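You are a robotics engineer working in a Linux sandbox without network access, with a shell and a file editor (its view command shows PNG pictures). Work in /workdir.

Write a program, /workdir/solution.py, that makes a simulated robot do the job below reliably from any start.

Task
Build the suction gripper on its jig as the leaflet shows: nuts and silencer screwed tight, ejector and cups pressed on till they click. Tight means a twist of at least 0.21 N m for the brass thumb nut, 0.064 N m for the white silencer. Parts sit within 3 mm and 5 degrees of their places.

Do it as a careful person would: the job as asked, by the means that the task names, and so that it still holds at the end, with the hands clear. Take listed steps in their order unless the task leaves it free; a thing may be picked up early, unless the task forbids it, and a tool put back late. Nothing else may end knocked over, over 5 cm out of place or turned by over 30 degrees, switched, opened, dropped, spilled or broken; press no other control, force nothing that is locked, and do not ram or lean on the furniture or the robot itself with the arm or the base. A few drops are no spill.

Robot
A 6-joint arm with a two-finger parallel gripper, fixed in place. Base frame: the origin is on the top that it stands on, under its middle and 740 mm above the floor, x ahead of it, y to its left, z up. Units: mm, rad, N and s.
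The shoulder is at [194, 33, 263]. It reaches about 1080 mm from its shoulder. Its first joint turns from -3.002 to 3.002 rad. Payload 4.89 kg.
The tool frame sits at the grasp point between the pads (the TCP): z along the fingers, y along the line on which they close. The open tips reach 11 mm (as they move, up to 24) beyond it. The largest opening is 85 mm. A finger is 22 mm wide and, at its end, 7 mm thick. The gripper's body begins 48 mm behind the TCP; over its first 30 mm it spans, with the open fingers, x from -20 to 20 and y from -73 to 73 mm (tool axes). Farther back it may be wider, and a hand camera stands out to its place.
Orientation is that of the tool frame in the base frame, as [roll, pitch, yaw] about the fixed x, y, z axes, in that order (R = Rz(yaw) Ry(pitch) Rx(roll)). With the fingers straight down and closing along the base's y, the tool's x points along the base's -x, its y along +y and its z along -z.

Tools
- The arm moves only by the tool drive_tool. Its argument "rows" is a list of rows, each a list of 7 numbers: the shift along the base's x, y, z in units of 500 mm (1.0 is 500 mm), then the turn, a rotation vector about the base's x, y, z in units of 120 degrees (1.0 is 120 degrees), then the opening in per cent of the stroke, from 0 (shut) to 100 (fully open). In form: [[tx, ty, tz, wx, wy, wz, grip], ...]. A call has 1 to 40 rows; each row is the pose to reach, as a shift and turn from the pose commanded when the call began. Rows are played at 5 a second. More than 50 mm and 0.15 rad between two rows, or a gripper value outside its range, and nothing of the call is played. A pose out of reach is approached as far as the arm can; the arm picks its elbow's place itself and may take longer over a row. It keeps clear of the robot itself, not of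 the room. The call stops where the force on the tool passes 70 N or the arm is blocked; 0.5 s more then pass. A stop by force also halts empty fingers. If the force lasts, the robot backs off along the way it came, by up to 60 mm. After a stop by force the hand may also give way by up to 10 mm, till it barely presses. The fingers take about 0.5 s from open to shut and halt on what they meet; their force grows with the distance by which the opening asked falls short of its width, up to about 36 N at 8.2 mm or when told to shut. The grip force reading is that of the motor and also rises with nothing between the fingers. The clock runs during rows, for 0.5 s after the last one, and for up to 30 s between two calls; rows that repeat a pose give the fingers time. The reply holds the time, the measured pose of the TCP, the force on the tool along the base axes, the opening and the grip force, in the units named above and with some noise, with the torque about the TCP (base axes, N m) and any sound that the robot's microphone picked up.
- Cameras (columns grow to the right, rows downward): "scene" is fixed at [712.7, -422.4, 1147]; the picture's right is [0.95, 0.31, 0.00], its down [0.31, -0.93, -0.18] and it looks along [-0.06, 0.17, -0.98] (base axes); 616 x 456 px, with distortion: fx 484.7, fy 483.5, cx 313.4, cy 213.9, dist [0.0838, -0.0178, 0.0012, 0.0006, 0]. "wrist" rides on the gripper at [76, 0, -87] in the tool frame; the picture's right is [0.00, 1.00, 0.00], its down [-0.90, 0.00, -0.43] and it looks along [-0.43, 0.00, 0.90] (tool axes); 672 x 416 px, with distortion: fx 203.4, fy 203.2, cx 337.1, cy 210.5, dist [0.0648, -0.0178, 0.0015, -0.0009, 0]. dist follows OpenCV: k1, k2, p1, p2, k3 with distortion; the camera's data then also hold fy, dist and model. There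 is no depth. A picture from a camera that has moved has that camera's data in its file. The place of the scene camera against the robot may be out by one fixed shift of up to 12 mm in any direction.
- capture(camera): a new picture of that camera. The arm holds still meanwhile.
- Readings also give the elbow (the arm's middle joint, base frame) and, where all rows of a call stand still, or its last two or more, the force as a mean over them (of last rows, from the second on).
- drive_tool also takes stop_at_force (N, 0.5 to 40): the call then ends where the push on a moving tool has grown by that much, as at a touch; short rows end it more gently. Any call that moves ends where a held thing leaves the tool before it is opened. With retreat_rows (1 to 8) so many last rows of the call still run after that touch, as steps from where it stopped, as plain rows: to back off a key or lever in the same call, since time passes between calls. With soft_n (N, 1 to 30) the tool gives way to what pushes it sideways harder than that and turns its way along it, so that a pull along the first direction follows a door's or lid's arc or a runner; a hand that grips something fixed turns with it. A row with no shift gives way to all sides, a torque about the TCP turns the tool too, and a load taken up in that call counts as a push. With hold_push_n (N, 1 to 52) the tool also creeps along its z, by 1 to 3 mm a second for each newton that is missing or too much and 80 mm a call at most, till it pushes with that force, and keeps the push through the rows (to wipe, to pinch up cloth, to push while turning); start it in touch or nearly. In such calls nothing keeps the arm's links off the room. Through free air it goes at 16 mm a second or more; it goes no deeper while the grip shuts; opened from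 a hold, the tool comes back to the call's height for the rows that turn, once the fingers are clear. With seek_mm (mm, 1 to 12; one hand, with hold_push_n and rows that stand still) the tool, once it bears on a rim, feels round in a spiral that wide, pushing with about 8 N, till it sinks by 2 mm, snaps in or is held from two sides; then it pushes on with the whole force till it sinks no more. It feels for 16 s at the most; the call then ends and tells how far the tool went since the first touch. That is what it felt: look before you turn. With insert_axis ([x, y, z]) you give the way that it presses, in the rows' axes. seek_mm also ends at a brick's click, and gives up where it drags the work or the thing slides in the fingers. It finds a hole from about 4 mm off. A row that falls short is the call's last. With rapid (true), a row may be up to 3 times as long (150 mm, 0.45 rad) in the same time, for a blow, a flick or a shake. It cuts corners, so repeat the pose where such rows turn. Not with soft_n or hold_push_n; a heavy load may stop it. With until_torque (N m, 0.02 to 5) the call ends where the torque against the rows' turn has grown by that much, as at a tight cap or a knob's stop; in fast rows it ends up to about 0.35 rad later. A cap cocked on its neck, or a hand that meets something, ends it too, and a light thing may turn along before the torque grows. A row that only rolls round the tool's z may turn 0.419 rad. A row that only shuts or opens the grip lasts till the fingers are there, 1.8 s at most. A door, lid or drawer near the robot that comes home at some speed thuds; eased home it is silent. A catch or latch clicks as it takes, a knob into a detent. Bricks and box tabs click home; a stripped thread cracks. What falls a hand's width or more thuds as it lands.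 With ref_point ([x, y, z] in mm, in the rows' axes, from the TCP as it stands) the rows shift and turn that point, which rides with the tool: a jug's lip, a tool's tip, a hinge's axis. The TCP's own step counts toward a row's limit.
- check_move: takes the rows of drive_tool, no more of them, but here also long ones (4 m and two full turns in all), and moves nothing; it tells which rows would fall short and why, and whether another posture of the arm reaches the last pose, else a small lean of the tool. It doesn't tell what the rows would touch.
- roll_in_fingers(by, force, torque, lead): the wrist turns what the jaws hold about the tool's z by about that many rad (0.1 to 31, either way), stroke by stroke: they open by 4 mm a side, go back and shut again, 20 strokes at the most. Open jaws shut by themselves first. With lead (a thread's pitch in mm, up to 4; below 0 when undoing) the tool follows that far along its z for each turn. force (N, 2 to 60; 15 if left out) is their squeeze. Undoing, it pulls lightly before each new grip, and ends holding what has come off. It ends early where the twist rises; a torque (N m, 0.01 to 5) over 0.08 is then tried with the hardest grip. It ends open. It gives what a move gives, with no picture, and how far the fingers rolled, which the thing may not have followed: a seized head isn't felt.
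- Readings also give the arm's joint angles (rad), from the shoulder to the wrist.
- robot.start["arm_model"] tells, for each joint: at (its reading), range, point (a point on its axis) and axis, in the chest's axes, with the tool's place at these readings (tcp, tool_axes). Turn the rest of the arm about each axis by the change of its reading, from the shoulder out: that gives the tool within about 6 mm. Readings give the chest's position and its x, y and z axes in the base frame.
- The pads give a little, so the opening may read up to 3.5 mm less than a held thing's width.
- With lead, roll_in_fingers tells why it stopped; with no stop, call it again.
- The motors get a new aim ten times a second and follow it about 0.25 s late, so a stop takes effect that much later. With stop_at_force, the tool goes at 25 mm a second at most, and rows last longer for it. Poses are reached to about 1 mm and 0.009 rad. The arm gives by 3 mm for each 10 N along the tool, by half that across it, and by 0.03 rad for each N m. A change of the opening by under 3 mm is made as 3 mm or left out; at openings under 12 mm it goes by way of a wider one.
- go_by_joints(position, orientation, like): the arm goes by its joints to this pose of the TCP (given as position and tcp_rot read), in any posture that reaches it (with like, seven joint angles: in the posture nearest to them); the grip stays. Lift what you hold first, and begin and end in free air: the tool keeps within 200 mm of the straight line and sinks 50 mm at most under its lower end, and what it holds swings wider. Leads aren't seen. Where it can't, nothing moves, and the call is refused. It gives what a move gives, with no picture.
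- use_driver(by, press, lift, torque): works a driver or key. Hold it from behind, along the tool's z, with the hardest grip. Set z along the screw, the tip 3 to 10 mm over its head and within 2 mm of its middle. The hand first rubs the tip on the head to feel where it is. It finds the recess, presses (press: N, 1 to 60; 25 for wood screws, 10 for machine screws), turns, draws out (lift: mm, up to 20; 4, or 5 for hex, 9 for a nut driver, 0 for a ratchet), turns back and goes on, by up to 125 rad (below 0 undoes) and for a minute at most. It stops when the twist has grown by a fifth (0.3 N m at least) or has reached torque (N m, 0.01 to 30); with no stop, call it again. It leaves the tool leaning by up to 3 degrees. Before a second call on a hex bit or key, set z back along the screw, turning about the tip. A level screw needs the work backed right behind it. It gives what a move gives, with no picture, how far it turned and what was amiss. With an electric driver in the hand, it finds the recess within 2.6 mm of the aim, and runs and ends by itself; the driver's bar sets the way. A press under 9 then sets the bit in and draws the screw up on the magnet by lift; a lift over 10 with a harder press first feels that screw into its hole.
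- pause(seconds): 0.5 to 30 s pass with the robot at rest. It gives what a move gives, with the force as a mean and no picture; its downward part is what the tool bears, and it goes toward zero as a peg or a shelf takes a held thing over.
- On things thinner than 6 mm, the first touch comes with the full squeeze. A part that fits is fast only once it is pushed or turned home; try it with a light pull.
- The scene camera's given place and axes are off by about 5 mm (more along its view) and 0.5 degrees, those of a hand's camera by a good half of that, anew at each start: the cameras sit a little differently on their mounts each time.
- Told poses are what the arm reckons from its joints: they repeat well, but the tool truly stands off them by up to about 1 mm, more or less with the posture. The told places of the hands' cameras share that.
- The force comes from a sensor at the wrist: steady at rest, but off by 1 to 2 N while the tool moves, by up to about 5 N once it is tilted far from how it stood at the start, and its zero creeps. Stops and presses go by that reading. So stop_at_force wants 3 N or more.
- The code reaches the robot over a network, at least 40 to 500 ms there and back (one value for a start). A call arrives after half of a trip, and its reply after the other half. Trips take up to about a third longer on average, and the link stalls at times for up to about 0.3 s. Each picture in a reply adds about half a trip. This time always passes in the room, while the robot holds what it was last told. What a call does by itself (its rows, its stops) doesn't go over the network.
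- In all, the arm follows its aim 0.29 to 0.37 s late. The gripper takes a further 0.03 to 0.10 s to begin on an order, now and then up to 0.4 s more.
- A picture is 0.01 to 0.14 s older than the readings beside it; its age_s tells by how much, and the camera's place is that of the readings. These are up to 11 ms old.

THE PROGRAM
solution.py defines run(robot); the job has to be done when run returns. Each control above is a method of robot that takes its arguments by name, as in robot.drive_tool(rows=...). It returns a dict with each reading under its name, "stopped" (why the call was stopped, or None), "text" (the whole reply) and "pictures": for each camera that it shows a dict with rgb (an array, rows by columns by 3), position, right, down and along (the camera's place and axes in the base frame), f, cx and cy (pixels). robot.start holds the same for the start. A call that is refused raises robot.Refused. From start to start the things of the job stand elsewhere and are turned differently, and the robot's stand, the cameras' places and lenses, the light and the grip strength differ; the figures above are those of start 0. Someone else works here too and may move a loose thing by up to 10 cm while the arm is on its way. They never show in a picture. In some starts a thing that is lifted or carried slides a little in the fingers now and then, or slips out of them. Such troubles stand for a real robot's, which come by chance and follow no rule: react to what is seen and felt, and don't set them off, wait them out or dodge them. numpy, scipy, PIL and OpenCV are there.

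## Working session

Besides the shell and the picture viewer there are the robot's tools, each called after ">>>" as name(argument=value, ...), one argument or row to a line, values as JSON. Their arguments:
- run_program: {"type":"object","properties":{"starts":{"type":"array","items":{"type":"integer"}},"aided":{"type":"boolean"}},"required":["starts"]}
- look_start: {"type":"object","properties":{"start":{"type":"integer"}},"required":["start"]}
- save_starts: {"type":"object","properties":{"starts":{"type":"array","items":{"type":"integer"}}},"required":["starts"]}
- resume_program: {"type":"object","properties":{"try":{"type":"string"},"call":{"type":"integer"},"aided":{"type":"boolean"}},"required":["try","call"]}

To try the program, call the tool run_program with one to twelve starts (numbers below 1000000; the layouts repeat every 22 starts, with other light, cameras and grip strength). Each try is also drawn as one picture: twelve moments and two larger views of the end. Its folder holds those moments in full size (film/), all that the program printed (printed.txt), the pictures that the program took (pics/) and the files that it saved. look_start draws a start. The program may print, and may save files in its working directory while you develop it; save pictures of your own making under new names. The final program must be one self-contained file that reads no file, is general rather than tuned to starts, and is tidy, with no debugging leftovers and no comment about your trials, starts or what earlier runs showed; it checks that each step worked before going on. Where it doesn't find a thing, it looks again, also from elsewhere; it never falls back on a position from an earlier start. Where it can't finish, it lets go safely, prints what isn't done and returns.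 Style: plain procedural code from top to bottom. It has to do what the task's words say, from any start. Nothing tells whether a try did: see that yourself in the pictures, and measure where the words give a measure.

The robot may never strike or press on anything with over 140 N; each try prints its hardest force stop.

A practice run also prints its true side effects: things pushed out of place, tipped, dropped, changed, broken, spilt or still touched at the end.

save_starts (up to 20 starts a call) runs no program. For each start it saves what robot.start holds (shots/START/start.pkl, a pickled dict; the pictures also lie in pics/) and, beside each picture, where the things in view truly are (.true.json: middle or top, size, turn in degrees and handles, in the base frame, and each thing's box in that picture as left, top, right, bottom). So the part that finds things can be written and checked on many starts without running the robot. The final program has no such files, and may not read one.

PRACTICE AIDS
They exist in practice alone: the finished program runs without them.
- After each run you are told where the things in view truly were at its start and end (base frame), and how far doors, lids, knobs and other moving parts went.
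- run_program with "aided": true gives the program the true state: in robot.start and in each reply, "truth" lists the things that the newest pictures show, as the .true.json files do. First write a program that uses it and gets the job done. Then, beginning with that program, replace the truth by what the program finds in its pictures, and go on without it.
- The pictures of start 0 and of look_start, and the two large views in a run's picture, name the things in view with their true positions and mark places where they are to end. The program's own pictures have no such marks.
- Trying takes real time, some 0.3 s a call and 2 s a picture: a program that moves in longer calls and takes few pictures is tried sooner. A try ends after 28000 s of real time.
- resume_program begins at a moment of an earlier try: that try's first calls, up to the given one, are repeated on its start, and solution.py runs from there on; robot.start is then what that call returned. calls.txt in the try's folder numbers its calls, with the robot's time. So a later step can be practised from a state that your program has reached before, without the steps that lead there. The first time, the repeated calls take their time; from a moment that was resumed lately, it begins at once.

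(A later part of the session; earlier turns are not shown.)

View /workdir/v/a.png

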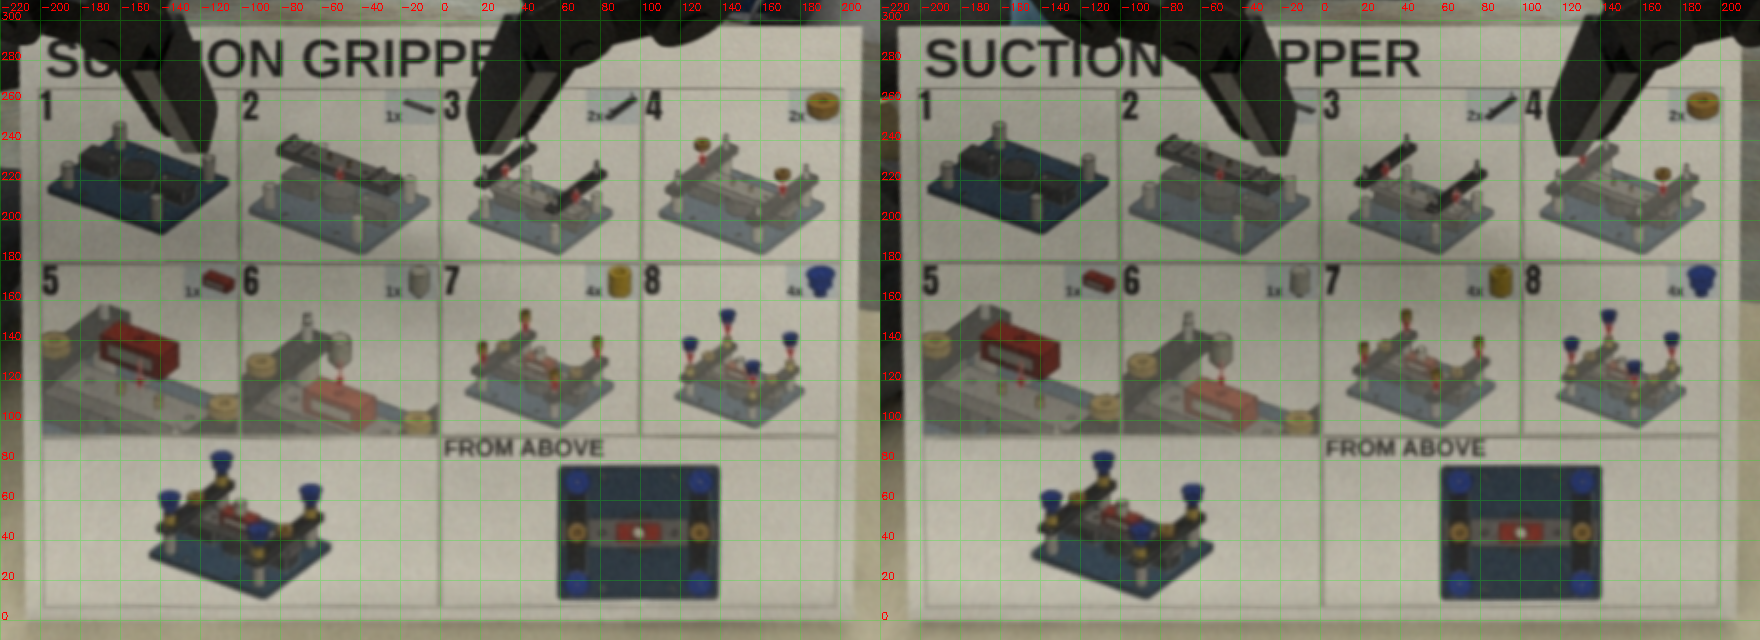

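```bash
cd /workdir && ls -la . src runs && cat src/a_shapes.py
```

```text
.:
total 116
drwxr-xr-x  8 agent agent 4096 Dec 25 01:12 .
drwxr-xr-x 22 root  root  4096 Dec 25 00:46 ..
-rw-r--r--  1 agent agent 1473 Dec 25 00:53 devlib.py
-rw-r--r--  1 agent agent 1129 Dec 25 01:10 dv.py
-rw-r--r--  1 agent agent  946 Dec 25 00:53 e1.py
-rw-r--r--  1 agent agent 1871 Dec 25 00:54 e2.py
-rw-r--r--  1 agent agent 1455 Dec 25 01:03 e3.py
-rw-r--r--  1 agent agent 2186 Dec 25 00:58 geo.py
-rw-r--r--  1 agent agent  176 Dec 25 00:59 h4.npy
-rw-r--r--  1 agent agent 3507 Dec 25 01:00 kin.py
-rw-r--r--  1 agent agent 1821 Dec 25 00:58 m1.py
-rw-r--r--  1 agent agent 2622 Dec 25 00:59 m2.py
-rw-r--r--  1 agent agent  884 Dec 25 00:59 m3.py
-rw-r--r--  1 agent agent  847 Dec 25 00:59 m4.py
-rw-r--r--  1 agent agent 1223 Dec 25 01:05 m5.py
-rw-r--r--  1 agent agent  320 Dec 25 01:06 m6.py
-rw-r--r--  1 agent agent  667 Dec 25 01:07 m7.py
-rwxr-xr-x  1 agent agent   43 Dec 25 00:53 mk.sh
-rw-r--r--  1 agent agent  630 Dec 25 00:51 mont.py
drwxr-xr-x  2 agent agent 4096 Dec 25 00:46 pics
drwxr-xr-x  5 agent agent 4096 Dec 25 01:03 runs
drwxr-xr-x 42 agent agent 4096 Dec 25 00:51 shots
-rw-r--r--  1 agent agent 2928 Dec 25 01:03 solution.py
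drwxr-xr-x  2 agent agent 4096 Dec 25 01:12 src
drwxr-xr-x  3 agent agent 4096 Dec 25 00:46 start0
-rw-r--r--  1 agent agent 1409 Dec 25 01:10 t1.py
-rw-r--r--  1 agent agent 1132 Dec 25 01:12 t2.py
-rw-r--r--  1 agent agent  825 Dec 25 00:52 tab.py
drwxr-xr-x  2 agent agent 4096 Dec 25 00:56 v

runs:
total 20
drwxr-xr-x 5 agent agent 4096 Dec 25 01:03 .
drwxr-xr-x 8 agent agent 4096 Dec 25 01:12 ..
drwxr-xr-x 4 agent agent 4096 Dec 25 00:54 003_start4
drwxr-xr-x 4 agent agent 4096 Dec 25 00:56 004_start4
drwxr-xr-x 4 agent agent 4096 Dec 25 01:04 005_start4

src:
total 40
drwxr-xr-x 2 agent agent 4096 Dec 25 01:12 .
drwxr-xr-x 8 agent agent 4096 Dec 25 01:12 ..
-rw-r--r-- 1 agent agent 9541 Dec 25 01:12 a_shapes.py
-rw-r--r-- 1 agent agent 9178 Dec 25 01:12 b_arm.py
-rw-r--r-- 1 agent agent 7488 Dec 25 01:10 c_fit.py
"""Builds the suction gripper on its jig.

Lengths are in mm and poses are 4x4 matrices. Every part is found by fitting the edges of its shape to
the hand camera's pictures, picked with a grip that is checked against the room, measured again in the
fingers, and then set, pressed or screwed into its place.
"""
import cv2
import numpy as np
from scipy.spatial.transform import Rotation

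UP = np.array([0.0, 0.0, 1.0])
W = {}  # all that is known about the robot and the bench in this run


# ---------------------------------------------------------------- geometry

def unit(v):
    return np.asarray(v, float) / (np.linalg.norm(v, axis=-1, keepdims=True) + 1e-12)


def turn(vector):
    return Rotation.from_rotvec(vector).as_matrix()


def turn_of(matrix):
    return Rotation.from_matrix(matrix).as_rotvec()


def frame(origin=(0, 0, 0), axes=None):
    pose = np.eye(4)
    pose[:3, 3] = origin
    if axes is not None:
        pose[:3, :3] = axes
    return pose


def flat(x, y, z=0.0, yaw=0.0):
    return frame((x, y, z), turn(yaw * UP))


def inverse(pose):
    return frame(-pose[:3, :3].T @ pose[:3, 3], pose[:3, :3].T)


def apply(pose, points):
    return np.asarray(points, float) @ pose[:3, :3].T + pose[:3, 3]


def shifted(pose, by):
    return frame(pose[:3, 3] + by, pose[:3, :3])


def turned(pose, vector, pivot):
    spin = turn(vector)
    return frame(pivot + spin @ (pose[:3, 3] - pivot), spin @ pose[:3, :3])


def yaw_of(pose):
    return np.arctan2(pose[1, 0], pose[0, 0])


def heading(yaw):
    return np.array([np.cos(yaw), np.sin(yaw), 0.0])


def angle_between(a, b):
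    return float(np.arccos(np.clip(unit(a) @ unit(b), -1, 1)))


def swing(a, b):
    """The shortest turn that takes direction a to direction b."""
    axis = np.cross(a, b)
    if np.linalg.norm(axis) < 1e-9:
        axis = np.cross(a, [0.6, 0.8, 0.0])
    return unit(axis) * angle_between(a, b)


def tool_axes(yaw, lean=0.0):
    """Fingers down, the camera's side toward yaw; a positive lean points the fingers to that side."""
    x = np.cos(lean) * heading(yaw) + np.sin(lean) * UP
    z = np.sin(lean) * heading(yaw) - np.cos(lean) * UP
    return np.stack([x, np.cross(z, x), z], 1)


# ---------------------------------------------------------------- shapes

def shape(boxes=(), rounds=(), holes=(), lines=(), step=1.0):
    """Boxes are (x, y, low, high, half x, half y), upright cylinders (x, y, low, high, radius).

    Holes (x, y, z, radius) and lines (from, to) only add edges.
    """
    boxes, rounds = np.array(boxes, float).reshape(-1, 6), np.array(rounds, float).reshape(-1, 5)
    lines, circles = list(lines), list(holes)
    for x, y, low, high, hx, hy in boxes:
        corners = [(x - hx, y - hy), (x + hx, y - hy), (x + hx, y + hy), (x - hx, y + hy)]
        for a, b in zip(corners, corners[1:] + corners[:1]):
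            lines += [((*a, low), (*b, low)), ((*a, high), (*b, high)), ((*a, low), (*a, high))]
    for x, y, low, high, r in rounds:
        circles += [(x, y, low, r), (x, y, high, r)] if high - low > 1 else [(x, y, (low + high) / 2, r)]
    points, tangents = [np.zeros((0, 3))], [np.zeros((0, 3))]
    for a, b in np.array(lines, float):
        count = max(1, int(np.linalg.norm(b - a) / step))
        points.append(a + (b - a) * ((np.arange(count) + 0.5) / count)[:, None])
        tangents.append(np.tile(unit(b - a), (count, 1)))
    for x, y, z, r in circles:
        t = np.linspace(0, 2 * np.pi, max(8, int(2 * np.pi * r / step)), endpoint=False)
        points.append(np.stack([x + r * np.cos(t), y + r * np.sin(t), z + 0 * t], 1))
        tangents.append(np.stack([-np.sin(t), np.cos(t), 0 * t], 1))
    low = np.concatenate([np.c_[boxes[:, :2] - boxes[:, 4:], boxes[:, 2]], np.c_[rounds[:, :2] - rounds[:, 4:], rounds[:, 2]]])
    high = np.concatenate([np.c_[boxes[:, :2] + boxes[:, 4:], boxes[:, 3]], np.c_[rounds[:, :2] + rounds[:, 4:], rounds[:, 3]]])
    return {'boxes': boxes, 'rounds': rounds, 'points': np.concatenate(points), 'tangents': np.concatenate(tangents),
            'step': step, 'middle': (low.min(0) + high.max(0)) / 2, 'half': (high.max(0) - low.min(0)) / 2}


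BOTH = (-1, 1)
JIG = shape(boxes=[(0, 0, 0, 10, 125, 105)] + [(78 * s, 0, 10, 40, 34, 20) for s in BOTH],
            rounds=[(0, 0, 10, 40, 31.5)] + [(56 * s, 0, 40, 50, 4) for s in BOTH]
            + [(95 * s, 80 * t, 10, 56, 11) for s in BOTH for t in BOTH]
            + [(55 * s, 88 * t, 10, 13, 5) for s in BOTH for t in BOTH])
BOARD = shape(boxes=[(0, 0, 0, 8, 135, 110)],
              rounds=[(x, y, 8, 16, 3) for x in (-105, -35, 35, 105) for y in (0, 70)] + [(35, -70, 8, 16, 9.5)])
STAND = shape(boxes=[(0, -30, 0, 100, 143, 178)], rounds=[(60, 0, 100, 330, 76), (-95, -160, 100, 900, 35)], step=20.0)
LEAFLET = shape(boxes=[(0, 2, 0, 297, 210, 2)])  # its frame stands on the lower edge of the face and leans with it
LEAFLET_ROOM = shape(boxes=[(0, 25, 0, 300, 213, 27)], step=20.0)
LEAFLET_LEAN = frame((0, 0, 2), turn((-0.49, 0, 0)))
SHAPES = {
    'spine': shape(boxes=[(0, 0, 0, 16, 120, 22)] + [(x * s, 0, 16, 21, 2.6, 22) for x in (76.4, 113.6) for s in BOTH],
                   rounds=[(95 * s, 0, 16, 39, 4) for s in BOTH] + [(21 * s, 0, 16, 26, 4) for s in BOTH],
                   holes=[(56 * s, 0, 16, 4.5) for s in BOTH]),
    'rail': shape(boxes=[(0, 0, 0, 14, 100, 15)],
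                  rounds=[(80 * s, 0, 14, 35, 4.9) for s in BOTH] + [(80 * s, 0, 35, 45.5, 3.9) for s in BOTH],
                  holes=[(0, 0, 14, 4.7)]),
    'ejector': shape(boxes=[(0, 0, 0, 26, 34, 15)], holes=[(0, 0, 26, 5), (-21, 0, 0, 4.3), (21, 0, 0, 4.3)]),
    'nut': shape(rounds=[(0, 0, 0, 5, 9), (0, 0, 5, 16, 14.8)], holes=[(0, 0, 16, 4.2), (0, 0, 0, 4.2)]),
    'silencer': shape(rounds=[(0, 0, 0, 8, 4.6), (0, 0, 8, 32.3, 11), (0, 0, 33.7, 34.2, 9.3)]),
    'sleeve': shape(rounds=[(0, 0, 0, 22, 10.5)], holes=[(0, 0, 22, 5.5), (0, 0, 0, 5.5)]),
    'cup': shape(rounds=[(0, 0, 0, 15, 8.7), (0, 0, 15, 15.5, 16.2), (0, 0, 23.5, 24, 16.2), (0, 0, 32.7, 33.2, 20)],
                 holes=[(0, 0, 0, 4)]),
}


def tip_reach(opening):
    """How far the finger tips stand out beyond the tool's point at this opening."""
    return np.sqrt(57.15 ** 2 - (opening / 2 - 6) ** 2) - 32.8


def hand_shape(opening):
    tip, pad = tip_reach(opening), opening / 2
    boxes = [(0, 0, -80, -48, 20, 40), (80, 0, -118, -90, 18, 14), (50, 0, -126, -104, 20, 7)]
    for s in BOTH:
        outer = max(pad + 31, 66)
        boxes += [(0, s * (pad + 3.7), tip - 38, tip, 11, 3.7), (0, s * (pad + 10), tip - 46, tip - 5.5, 8, 3.5),
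                  (0, s * (pad + 15), tip - 58, tip - 43, 17, 16), (0, s * (outer + 8) / 2, -98, tip - 58, 19.5, (outer - 8) / 2)]
    return shape(boxes, [(0, 0, -200, -78, 38)], step=5.0)


def distance(form, points):
    """The signed distance of points, given in the shape's own frame, from the shape."""
    p = points[..., None, :]
    best = np.full(points.shape[:-1], 1e6)
    for rows in (form['boxes'], form['rounds']):
        if len(rows):
            side = p[..., :2] - rows[:, :2]
            side = np.abs(side) - rows[:, 4:] if rows.shape[1] == 6 else np.linalg.norm(side, axis=-1, keepdims=True) - rows[:, 4:]
            out = np.concatenate([side, np.maximum(rows[:, 2] - p[..., 2], p[..., 2] - rows[:, 3])[..., None]], -1)
            best = np.minimum(best, (np.linalg.norm(np.maximum(out, 0), axis=-1) + np.minimum(out.max(-1), 0)).min(-1))
    return best


def hidden(form, points, eye, grow=-0.2):
    """Whether the shape lies between each point and the eye, all in the shape's own frame."""
    p, d = points[:, None, :], (eye - points)[:, None, :] + 1e-7
    hit = np.zeros(len(points), bool)
    for rows in (form['boxes'], form['rounds']):
        if not len(rows):
            continue
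        a, b = (rows[:, 2] - grow - p[..., 2]) / d[..., 2], (rows[:, 3] + grow - p[..., 2]) / d[..., 2]
        first, last = np.maximum(np.minimum(a, b), 0), np.minimum(np.maximum(a, b), 1)
        side, size = p[..., :2] - rows[:, :2], rows[:, 4:] + grow
        if rows.shape[1] == 6:
            a, b = (-size - side) / d[..., :2], (size - side) / d[..., :2]
            enter, leave = np.minimum(a, b).max(-1), np.maximum(a, b).min(-1)
        else:
            dd = (d[..., :2] ** 2).sum(-1)
            near = -(side * d[..., :2]).sum(-1) / dd
            room = near ** 2 - ((side ** 2).sum(-1) - size[:, 0] ** 2) / dd
            half = np.sign(room) * np.sqrt(np.abs(room))
            enter, leave = near - half, near + half
        hit |= (np.maximum(first, enter) < np.minimum(last, leave)).any(1)
    return hit


def outline(form, eye, spacing):
    """Points and tangents of the edges that the eye sees, about one for each spacing, in the shape's frame."""
    points, tangents = [form['points']], [form['tangents']]
    for x, y, low, high, r in form['rounds']:
        side = np.array([eye[0] - x, eye[1] - y])
        far = np.linalg.norm(side)
        if far > 1.5 * r and high - low > 1:
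            z = np.arange(low + 0.5, high, form['step'])
            for s in BOTH:
                rim = (x, y) + r * heading(np.arctan2(side[1], side[0]) + s * np.arccos(r / far))[:2]
                points.append(np.c_[np.tile(rim, (len(z), 1)), z])
                tangents.append(np.tile(UP, (len(z), 1)))
    every = max(1, int(round(spacing / form['step'])))
    points, tangents = np.concatenate(points)[::every], np.concatenate(tangents)[::every]
    seen = ~hidden(form, points, eye)
    return points[seen], tangents[seen]
```

```bash
cd /workdir && cat src/b_arm.py
```

```text
# ---------------------------------------------------------------- the arm

SHOULDER = np.array([60.0, 0.0, 263.0])  # where the first two axes cross
UPPER, FORE, SIDESTEP, WRIST, HAND = 425.0, 392.0, 134.0, 100.0, 242.0
JOINT_LOW = np.array([-2.9, -1.0, 0.07, -1.1, 0.35, -3.0])
JOINT_HIGH = np.array([2.9, 1.9, 2.78, 4.7, 2.8, 3.0])


class Trouble(Exception):
    """A step did not work out."""


def joints_for(pose):
    """The six joint angles for a pose of the tool, elbow up, or None where it is out of reach."""
    z = pose[:3, 2]
    wrist = pose[:3, 3] - HAND * z - SHOULDER
    out = np.hypot(wrist[0], wrist[1])
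    if out < SIDESTEP + 5:
        return None
    base = np.arctan2(wrist[1], wrist[0]) - np.arcsin(SIDESTEP / out)
    ahead, left = heading(base), heading(base + np.pi / 2)
    link = unit(np.cross(z, left))
    reach = wrist - WRIST * link - SIDESTEP * left
    bend = (reach @ reach - UPPER ** 2 - FORE ** 2) / (2 * UPPER * FORE)
    if abs(bend) > 1:
        return None
    elbow = np.arccos(bend)
    lift = np.arctan2(reach @ ahead, reach[2]) - np.arctan2(FORE * np.sin(elbow), UPPER + FORE * bend)
    return np.array([base, lift, elbow, lift + elbow - np.arctan2(-link[2], link @ ahead),
                     np.arccos(z @ left), np.arctan2(pose[:3, 1] @ link, -pose[:3, 0] @ link)])


def in_range(q):
    return q is not None and (q >= JOINT_LOW).all() and (q <= JOINT_HIGH).all()


def arm_at(q):
    """The tool's pose at these joint angles, and balls (centres, radii) that cover the arm."""
    ahead, left = heading(q[0]), heading(q[0] + np.pi / 2)
    elbow = SHOULDER + UPPER * (np.sin(q[1]) * ahead + np.cos(q[1]) * UP)
    wrist = elbow + FORE * (np.sin(q[1] + q[2]) * ahead + np.cos(q[1] + q[2]) * UP)
    dip = q[1] + q[2] - q[3]
    link = np.cos(dip) * ahead - np.sin(dip) * UP
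    z = np.cos(q[4]) * left + np.sin(q[4]) * np.cross(left, link)
    x = -np.cos(q[5]) * link + np.sin(q[5]) * np.cross(link, z)
    neck = wrist + SIDESTEP * left + WRIST * link
    rods = [(SHOULDER + 138 * left, elbow + 138 * left, 52, 16), (SHOULDER + 100 * left, SHOULDER + 158 * left, 62, 3),
            (elbow + 7 * left, elbow + 150 * left, 60, 5), (elbow + 7 * left, wrist + 7 * left, 42, 14),
            (wrist - 15 * left, wrist + 134 * left, 45, 6), (neck - 115 * link, neck, 43, 5), (neck - 20 * z, neck + 60 * z, 42, 3)]
    centres = np.concatenate([np.linspace(a, b, count) for a, b, _, count in rods])
    radii = np.concatenate([np.full(count, r) for _, _, r, count in rods])
    return frame(neck + HAND * z, np.stack([x, np.cross(z, x), z], 1)), centres, radii


def fixtures():
    return [(form, W[name]) for name, form in (('jig', JIG), ('board', BOARD)) if name in W]


def scenery(but=None):
    """The jig, the board and the parts on the bench, as (shape, pose) pairs."""
    return fixtures() + [(SHAPES[t['kind']], t['pose']) for t in W['things'] if t is not but and t is not W['held']]


def room(but=None):
    leaflet = [(LEAFLET_ROOM, W['leaflet'] @ LEAFLET_LEAN)] if 'leaflet' in W else []
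    return scenery(but) + leaflet + [(STAND, np.eye(4))]


def gap(points, others, radii=0.0, enough=25.0):
    """The least distance, up to enough, of balls at these points from the (shape, pose) pairs."""
    radii, best = np.broadcast_to(radii, len(points)), enough
    for form, pose in others:
        local = (points - pose[:3, 3]) @ pose[:3, :3]
        near = (np.abs(local - form['middle']) - form['half']).max(1) - radii < best
        if near.any():
            best = min(best, (distance(form, local[near]) - radii[near]).min())
    return best


def arm_gap(pose, others):
    """The room that the arm's links have at this pose of the tool; very little where it is out of reach."""
    q = joints_for(pose)
    if not in_range(q):
        return -1000.0
    _, centres, radii = arm_at(q)
    return min(gap(centres[19:], others, radii[19:], 40.0), (centres[:, 2] - radii).min(),
               gap(centres[:19], [o for o in others if o[0] is not STAND], radii[:19], 40.0))


def hand_points(opening):
    """Points on the hand and on what it holds, in the tool's frame."""
    points = hand_shape(opening)['points']
    if W['held'] is not None:
        points = np.concatenate([points, apply(W['in_hand'], SHAPES[W['held']['kind']]['points'][::4])])
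    return points


def note_reply(reply):
    W['reply'] = reply
    W['tool'] = frame(reply['position'], Rotation.from_euler('xyz', reply['tcp_rot']).as_matrix())
    W['opening'] = float(np.clip(reply['grip_width'], 0, 85))
    return reply


def drive(poses, **options):
    """Plays the poses as rows. W['aim'] follows the pose that the robot has been told."""
    for first in range(0, len(poses), 40):
        aim, part = W['aim'], poses[first:first + 40]
        rows = [np.r_[(p[:3, 3] - aim[:3, 3]) / 500, turn_of(p[:3, :3] @ aim[:3, :3].T) / np.radians(120),
                      np.clip(W['grip'] / 0.85, 0, 100)].tolist() for p in part]
        reply = note_reply(W['robot'].drive_tool(rows=rows, **options))
        off = inverse(part[-1]) @ W['tool']
        astray = np.abs(off[:3, 3]).max() > 1.2 or np.abs(turn_of(off[:3, :3])).max() > 0.011
        W['aim'] = W['tool'] if reply['stopped'] or astray else part[-1]
        if reply['stopped']:
            break
    return reply


def straight(start, end, step=45.0):
    shift, spin = end[:3, 3] - start[:3, 3], turn_of(end[:3, :3] @ start[:3, :3].T)
    count = int(np.ceil(max(np.linalg.norm(shift) / step, np.linalg.norm(spin) / 0.13, 1)))
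    return [frame(start[:3, 3] + shift * k / count, turn(spin * k / count) @ start[:3, :3]) for k in range(1, count + 1)]


def move(goal, step=45.0, **options):
    return drive(straight(W['aim'], goal, step), **options)


def set_grip(opening):
    W['grip'] = opening
    return drive([W['aim']] * 3)


def settle(goal):
    """Goes to a pose nearby and trims off what the motors' coarse steps leave."""
    move(goal)
    for _ in range(3):
        off, spin = goal[:3, 3] - W['tool'][:3, 3], turn_of(goal[:3, :3] @ W['tool'][:3, :3].T)
        if np.linalg.norm(off[:2]) < 0.55 and abs(off[2]) < 1 and np.abs(spin).max() < 0.0065:
            break
        move(shifted(turned(W['aim'], 0.7 * spin, W['aim'][:3, 3]), 0.7 * off))


def swept(start, end):
    """Rows from one pose to another with all joints turning evenly."""
    a, b = joints_for(start), joints_for(end)
    fine = [arm_at(q)[0] for q in np.linspace(a, b, 3 + int(np.abs(b - a).max() / 0.015))]
    rows = [start]
    for last, pose in zip(fine, fine[1:]):
        step = inverse(rows[-1]) @ pose
        if np.linalg.norm(step[:3, 3]) > 47 or np.trace(step[:3, :3]) < 1 + 2 * np.cos(0.14):
            rows.append(last)
    return rows[1:] + [end]


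def raised(pose, height):
    """The pose lifted to that height, drawn in or pushed out as far as reaching it takes."""
    high = shifted(pose, max(0, height - pose[2, 3]) * UP)
    outward = unit((pose[:3, 3] - SHOULDER) * (1, 1, 0))
    for by in (0, -15, 15, -30, 30, -60, 60, -100, 100, -150):
        if in_range(joints_for(shifted(high, by * outward))):
            return shifted(high, by * outward)
    return pose


def route(start, goal, opening):
    """Rows that lead clear of everything known: up, across and down, as low as that can be done."""
    points, others, best = hand_points(opening), room(), (-np.inf, None)
    low = max(start[2, 3], goal[2, 3]) if W['held'] is None else 0
    if joints_for(start) is None or joints_for(goal) is None:
        return None
    for height in [0] + [h for h in (70, 100, 130, 160, 200, 260, 330, 400) if h > low]:
        a, b = raised(start, height), raised(goal, height)
        across = swept(a, b)
        least = 12.0
        for pose in [a] + [p for one, two in zip([a] + across, across) for p in straight(one, two, 25.0)]:
            hand = apply(pose, points)
            reach = arm_gap(pose, others)
            least = min(least, gap(hand, others, enough=12.0), hand[:, 2].min(), 12.0 if reach == -1000 else reach + 4)
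            if least < best[0]:
                break
        if least > best[0] + 1:
            best = least, [p for p in straight(start, a) if a[2, 3] > start[2, 3]] + across + straight(b, goal)
        if least >= 11:
            break
    return best[1] if best[0] > 2 else None


def travel(goal, opening=None):
    """Takes the tool to a pose in free air; empty fingers go to the given opening on the way."""
    rows = route(W['aim'], goal, max(W['opening'], opening or 0))
    if rows is None:
        raise Trouble('there is no clear way for the arm')
    if opening is not None and W['held'] is None:
        if opening > W['opening'] + 1 and len(rows) > 3:
            drive(rows[:2])
            rows = rows[2:]
        W['grip'] = opening
    stopped = drive(rows)['stopped']
    if stopped:
        raise Trouble('the arm was stopped on its way: ' + stopped)
    if W['aim'] is not rows[-1]:
        move(goal)


def look():
    """A picture from the hand camera, once the arm is at rest."""
    drive([W['aim']])
    return make_view(W['robot'].capture(camera='wrist')['pictures']['wrist'], W['tool'], W['opening'])
```

```bash
cd /workdir && cat src/c_fit.py && cat dv.py && cat mont.py && cat kin.py | head -80
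```

```text
# ---------------------------------------------------------------- pictures and edge fitting

def make_view(picture, tool=None, opening=85.0):
    """A picture with its camera; with the tool's pose given, it is one of the hand camera."""
    axes = np.stack([picture['right'], picture['down'], picture['along']], 1)
    rgb = np.asarray(picture['rgb'], np.float32)
    return {'image': cv2.GaussianBlur(rgb, (0, 0), 0.7), 'told': frame(picture['position'], turn(turn_of(axes))),
            'focal': np.array([picture['f'], picture.get('fy', picture['f'])]),
            'centre': np.array([picture['cx'], picture['cy']]), 'dist': np.array(picture.get('dist', np.zeros(5)), float),
            'tool': tool, 'hand': None if tool is None else hand_shape(opening)}


def camera(view):
    return view['told'] if view['tool'] is None else view['told'] @ W['eye']


def project(view, points):
    c = apply(inverse(camera(view)), points)
    xy = np.clip(c[..., :2] / np.maximum(c[..., 2:], 1e-3), -2.0, 2.0)
    x, y = xy[..., 0], xy[..., 1]
    k1, k2, p1, p2, k3 = view['dist']
    r = np.minimum(x * x + y * y, 3.6)
    gain = 1 + r * (k1 + r * (k2 + r * k3))
    pixels = np.stack([x * gain + 2 * p1 * x * y + p2 * (r + 2 * x * x), y * gain + p1 * (r + 2 * y * y) + 2 * p2 * x * y], -1)
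    return np.where((c[..., 2:] > 20) & (r[..., None] < 3.6), pixels * view['focal'] + view['centre'], -99.0)


def rays(view, pixels):
    bent = (np.asarray(pixels, float) - view['centre']) / view['focal']
    k1, k2, p1, p2, k3 = view['dist']
    x, y = bent[..., 0], bent[..., 1]
    for _ in range(8):
        r = np.minimum(x * x + y * y, 3.6)
        gain = 1 + r * (k1 + r * (k2 + r * k3))
        x, y = ((bent[..., 0] - 2 * p1 * x * y - p2 * (r + 2 * x * x)) / gain,
                (bent[..., 1] - p1 * (r + 2 * y * y) - 2 * p2 * x * y) / gain)
    return unit(np.stack([x, y, np.ones_like(x)], -1) @ camera(view)[:3, :3].T)


def at_height(view, pixels, z):
    eye, d = camera(view)[:3, 3], rays(view, pixels)
    return eye + d * ((z - eye[2]) / np.minimum(d[..., 2:], -1e-3))


def in_picture(view, pixels, margin=3):
    rows, columns = view['image'].shape[:2]
    return (pixels >= margin).all(-1) & (pixels < (columns - 1 - margin, rows - 1 - margin)).all(-1)


def covered(view, points, others=()):
    """Whether the hand or one of the other (shape, pose) pairs hides each point."""
    eye = camera(view)[:3, 3]
    out = np.zeros(len(points), bool)
    for form, pose in list(others) + ([] if view['tool'] is None else [(view['hand'], view['tool'])]):
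        back = inverse(pose)
        out |= hidden(form, apply(back, points), apply(back, eye), 0.8 if form is view['hand'] else -0.5)
    return out


def seen_edges(form, pose, view, others=(), pixels_apart=2.0):
    """The shape's visible edge points: in the base frame, in the picture, and their normals there."""
    eye = apply(inverse(pose), camera(view)[:3, 3])
    spacing = pixels_apart * np.linalg.norm(eye - form['middle']) / view['focal'][0]
    points, tangents = outline(form, eye, spacing)
    ahead, points = apply(pose, points + 0.2 * tangents), apply(pose, points)
    pixels = project(view, points)
    along = unit(project(view, ahead) - pixels)
    keep = in_picture(view, pixels) & ~covered(view, points, others)
    return points[keep], pixels[keep], np.stack([-along[keep, 1], along[keep, 0]], 1)


def sample(image, pixels):
    maps = np.ascontiguousarray(pixels, np.float32)
    return cv2.remap(image, maps, None, cv2.INTER_LINEAR, borderMode=cv2.BORDER_REPLICATE)


def find_edges(view, pixels, normals, spread):
    """For each point the offset along its normal to the likeliest edge, and that edge's strength from 0 to 1."""
    offsets = np.arange(-np.ceil(2 * spread) - 1.5, np.ceil(2 * spread) + 1.6, 0.5)
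    line = pixels[:, None] + offsets[:, None] * normals[:, None]
    aside = np.stack([-normals[:, 1], normals[:, 0]], 1)[:, None]
    colour = sum(sample(view['image'], line + k * aside) for k in (-1, 0, 1)) / 3
    slope = np.linalg.norm(colour[:, 2:] - colour[:, :-2], axis=2)
    left, mid, right = slope[:, :-2], slope[:, 1:-1], slope[:, 2:]
    strength = np.where((mid >= left) & (mid > right), mid ** 2 / (mid ** 2 + 6.0 ** 2), 0)
    best = np.argmax(strength * (1 + 0.1 * np.log1p(mid)) * np.exp(-0.5 * (offsets[2:-2] / (spread + 0.5)) ** 2), 1)
    pick = np.arange(len(pixels)), best
    fine = 0.25 * (left[pick] - right[pick]) / np.minimum(left[pick] - 2 * mid[pick] + right[pick], -1e-6)
    return offsets[2:-2][best] + np.clip(fine, -0.3, 0.3), strength[pick]


def edge_terms(form, pose, view, others, spread):
    """Edge points, their pixel offsets, weights, and how many pixels each moves for a mm along each base axis."""
    points, pixels, normals = seen_edges(form, pose, view, others)
    if not len(points):
        return points, np.zeros(0), np.zeros(0), points
    offset, strength = find_edges(view, pixels, normals, spread)
    rate = np.stack([((project(view, points + 0.1 * e) - pixels) * normals).sum(1) / 0.1 for e in np.eye(3)], 1)
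    return points, offset, strength / (1 + (offset / spread) ** 2) ** 2, np.clip(rate, -10, 10)


LYING = (50, 50, 0.3, 0.002, 0.002, 1)  # how freely a fit may shift and turn a thing: along, then about x, y, z
STANDING = (50, 50, 0.3, 0.002, 0.002, 0.002)
LOOSE = (30, 30, 30, 0.6, 0.6, 0.6)
COARSE, FINE = (4, 4, 3, 2, 2, 1.3, 1, 0.8, 0.8), (2, 1.5, 1, 0.8, 0.8)


def fit(form, pose, views, freedom, others=(), spreads=COARSE, axes=np.eye(3)):
    """Draws the shape's edges onto those of the pictures. Gives the pose and the share of edges that match."""
    total, share = np.zeros(6), 0.0
    for spread in spreads:
        pivot = apply(pose, form['middle'])
        points, offset, weight, rate = map(np.concatenate, zip(*[edge_terms(form, pose, v, others, spread) for v in views]))
        if len(points) < 10:
            return pose, 0.0
        share = float(weight.mean())
        rows = np.c_[rate @ axes, np.cross(points - pivot, rate) @ axes]
        weight = weight / max(spread, 1.0) ** 2
        stiff = 1 / np.square(freedom)
        step = np.linalg.solve(rows.T @ (rows * weight[:, None]) + np.diag(stiff), rows.T @ (weight * offset) - stiff * total)
        total += step
        pose = shifted(turned(pose, axes @ step[3:], pivot), axes @ step[:3])
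    return pose, share


def calibrate(jig, views):
    """Finds the jig's pose and, with it, how the hand camera truly sits on its mount."""
    total = np.zeros(12)
    stiff = 1 / np.square([50, 50, 0.5, 0.001, 0.001, 1, 3, 3, 3, 0.01, 0.01, 0.01])
    for spread in (6, 6, 4, 4, 3, 2, 2, 1.3, 1, 0.8, 0.8):
        normal, right, shares = np.diag(stiff), -stiff * total, []
        for view in views:
            points, offset, weight, rate = edge_terms(JIG, jig, view, (), spread)
            eye = camera(view)
            rows = np.c_[rate, np.cross(points - jig[:3, 3], rate),
                         -rate @ eye[:3, :3], -np.cross(points - eye[:3, 3], rate) @ eye[:3, :3]]
            shares.append(weight.mean() if len(weight) else 0.0)
            weight = 0.2 * weight / max(spread, 1.0) ** 2
            normal, right = normal + rows.T @ (rows * weight[:, None]), right + rows.T @ (weight * offset)
        step = np.linalg.solve(normal, right)
        total += step
        jig = shifted(turned(jig, step[3:6], jig[:3, 3]), step[:3])
        W['eye'] = W['eye'] @ frame(step[6:9], turn(step[9:]))
    return jig, min(shares)


import pickle, json, glob, sys, time
from mont import mont
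for _f in sorted(glob.glob('/workdir/src/[a-y]_*.py')): exec(compile(open(_f).read(),_f,'exec'),globals())
W['eye']=np.eye(4)
np.set_printoptions(suppress=True,precision=2,linewidth=170)
def pk(f):
    P=pickle.load(open(f,'rb')); return make_view(P,frame(P['tcp'],P['R']),P['w'])
def overlay(view,items,others=(),zoom=3,box=None,pad=15):
    E=[seen_edges(f,p,view,others)[1] for f,p in items]; A=np.concatenate(E+[np.zeros((0,2))])
    if box is None:
        if len(A)==0: return np.zeros((50,50,3),np.uint8)
        box=np.r_[np.maximum(A.min(0)-pad,0),A.max(0)+pad].astype(int)
    im=view['image'][box[1]:box[3],box[0]:box[2],::-1].clip(0,255).astype(np.uint8)
    if zoom>20: zoom=zoom/max(im.shape[:2])
    im=cv2.resize(im,None,fx=zoom,fy=zoom,interpolation=cv2.INTER_CUBIC)
    for k,e in enumerate(E):
      for u in e: cv2.circle(im,tuple(np.round(((u-box[:2]+.5)*zoom-.5)*8).astype(int)),6,[(0,255,0),(255,0,255),(0,255,255)][k%3],-1,cv2.LINE_AA,3)
    return im
def pp(T): return f"{T[:3,3].round(2)} yaw {np.degrees(yaw_of(T)):.2f} ax {T[:3,2].round(3)}"
import cv2, numpy as np, sys
def mont(files, cols, out, scale=1.0, labels=None):
    ims=[cv2.imread(f) if isinstance(f,str) else f for f in files]
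    h=max(i.shape[0] for i in ims); w=max(i.shape[1] for i in ims)
    rows=(len(ims)+cols-1)//cols
    M=np.zeros((rows*h,cols*w,3),np.uint8)
    for k,i in enumerate(ims):
        i=i.copy()
        if labels: cv2.putText(i,str(labels[k]),(5,20),0,0.6,(0,255,255),2)
        M[k//cols*h:k//cols*h+i.shape[0],k%cols*w:k%cols*w+i.shape[1]]=i
    if scale!=1: M=cv2.resize(M,None,fx=scale,fy=scale,interpolation=cv2.INTER_CUBIC if scale>1 else cv2.INTER_AREA)
    cv2.imwrite(out,M)
import numpy as np, json
from scipy.spatial.transform import Rotation as Rot
UP=np.array([0,0,1.]); BASE=np.array([60,0,263.])
def ik(p,R):
    z=R[:,2]; W=p-242*z-BASE; r=np.hypot(*W[:2])
    if r<140: return None
    q1=np.arctan2(W[1],W[0])-np.arcsin(134/r)
    f=np.array([np.cos(q1),np.sin(q1),0]); l=np.array([-f[1],f[0],0])
    u=np.cross(z,l); u/=np.linalg.norm(u)
    V=W-100*u-134*l; d=np.linalg.norm(V)
    if d>816.8 or d<120: return None
    q4=np.arccos((d*d-425**2-392**2)/(2*425*392))
    q2=np.arctan2(V@f,V[2])-np.arctan2(392*np.sin(q4),425+392*np.cos(q4))
    phi=np.arctan2(-u[2],u@f); q5=q2+q4-phi
    q6=np.arccos(z@l)
    q7=np.arctan2(R[:,1]@u,-R[:,0]@u)
    a=np.sin(q2)*f+np.cos(q2)*UP; E=BASE+425*a
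    caps=[(BASE+138*l,BASE+138*l+400*a,50),(BASE+38*l,BASE+158*l,60),(E+27*l,E+147*l,55),(E+7*l,BASE+V+7*l,38),(BASE+V-13*l,BASE+V+127*l,40),
      (BASE+V+134*l-10*u,BASE+V+134*l+110*u,40),(BASE+W-20*z,p-60*z,42)]
    return np.array([q1,q2,0,q4,q5,q6,q7]),caps
def leafdist(caps,c,yaw):
    R=Rot.from_euler('z',yaw,degrees=True).as_matrix(); a=np.radians(28)
    A=R@np.array([[1,0,0],[0,np.sin(a),np.cos(a)],[0,-np.cos(a),np.sin(a)]]).T
    o=np.array([c[0],c[1],0])+R@[0,-94,2]+A[:,1]*149
    out=[]
    for a,b,r in caps:
        P=(np.linspace(a,b,30)-o)@A
        out.append(np.linalg.norm(np.maximum(np.abs(P)-[210,149,2],0),axis=1).min()-r)
    return np.array(out)
def tool(az,tilt):
    h=np.array([np.cos(az),np.sin(az),0]); z=np.sin(tilt)*h-np.cos(tilt)*UP; x=np.cos(tilt)*h+np.sin(tilt)*UP
    return np.stack([x,np.cross(z,x),z],1)
def truth(s):
    T={}
    for ss in (s,s+22):
        for c in ('scene','wrist'):
            try: d=json.load(open(f'shots/{ss}/pics/000_{c}.true.json'))
            except: continue
            for t in d['things']:
                if ss==s or t['name']=='leaflet': T[(t['name'],tuple(t['centre']))]=t
    return list(T.values())
if __name__=='__main__':
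    for p,e in (([287.6, -361.1, 270.4],[-3.14, 0.001, -3.14]),([599.6, -100.3, 380.1],[3.138, 0.002, 3.14])):
        print(ik(np.array(p),Rot.from_euler('xyz',e).as_matrix())[0].round(3))
    for p,e in (([823.4,-371.7,66.9],[-3.127, 0.557, -1.565]),([824.3, -375.5, 73.0],[-3.119, 0.56, -1.56]),([820.0, -347.9, 55.3],[-3.135, 0.0, -1.573]),([732.3, -347.9, 59.3],[3.138, 0.009, -1.274]),([852.6, -140.1, 65.7],[3.138, 0.794, -1.573]),([851.8, -111.7, 58.9],[-3.14, 0.009, -1.571])):
        q,c=ik(np.array(p),Rot.from_euler('xyz',e).as_matrix()); print(q.round(2),leafdist(c,[458,5],7).round(),leafdist(c,[493,-27],14).round())
    for s in range(22):
        T=truth(s); Lf=[t for t in T if t['name']=='leaflet']
        print('==',s,[(l['centre'][:2],l['yaw']) for l in Lf])
        for t in T:
            if t['name']=='leaflet': continue
            c=np.array(t['centre']); az0=np.arctan2(c[1],c[0]-60); best=[]
            for tl in range(0,60,5):
                b=(-999,0)
                for da in range(-90,91,10):
                    R=tool(az0+np.radians(da),np.radians(tl)); k=ik(c+[0,0,3]-12*R[:,2],R)
                    if k is None: continue
                    low=min(min(a[2],b_[2])-r for a,b_,r in k[1])
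                    d=min(leafdist(k[1],Lf[0]['centre'],Lf[0]['yaw']).min() if Lf else 99, low+5)
                    b=max(b,(round(d),da))
                best.append(b)
            if best[0][0]<12: print(t['name'].split()[-1],c[:2],'r',round(np.hypot(c[0]-60,c[1])),' '.join(f'{5*i}:{b[0]}/{b[1]}' for i,b in enumerate(best) if b[0]>-999))
```

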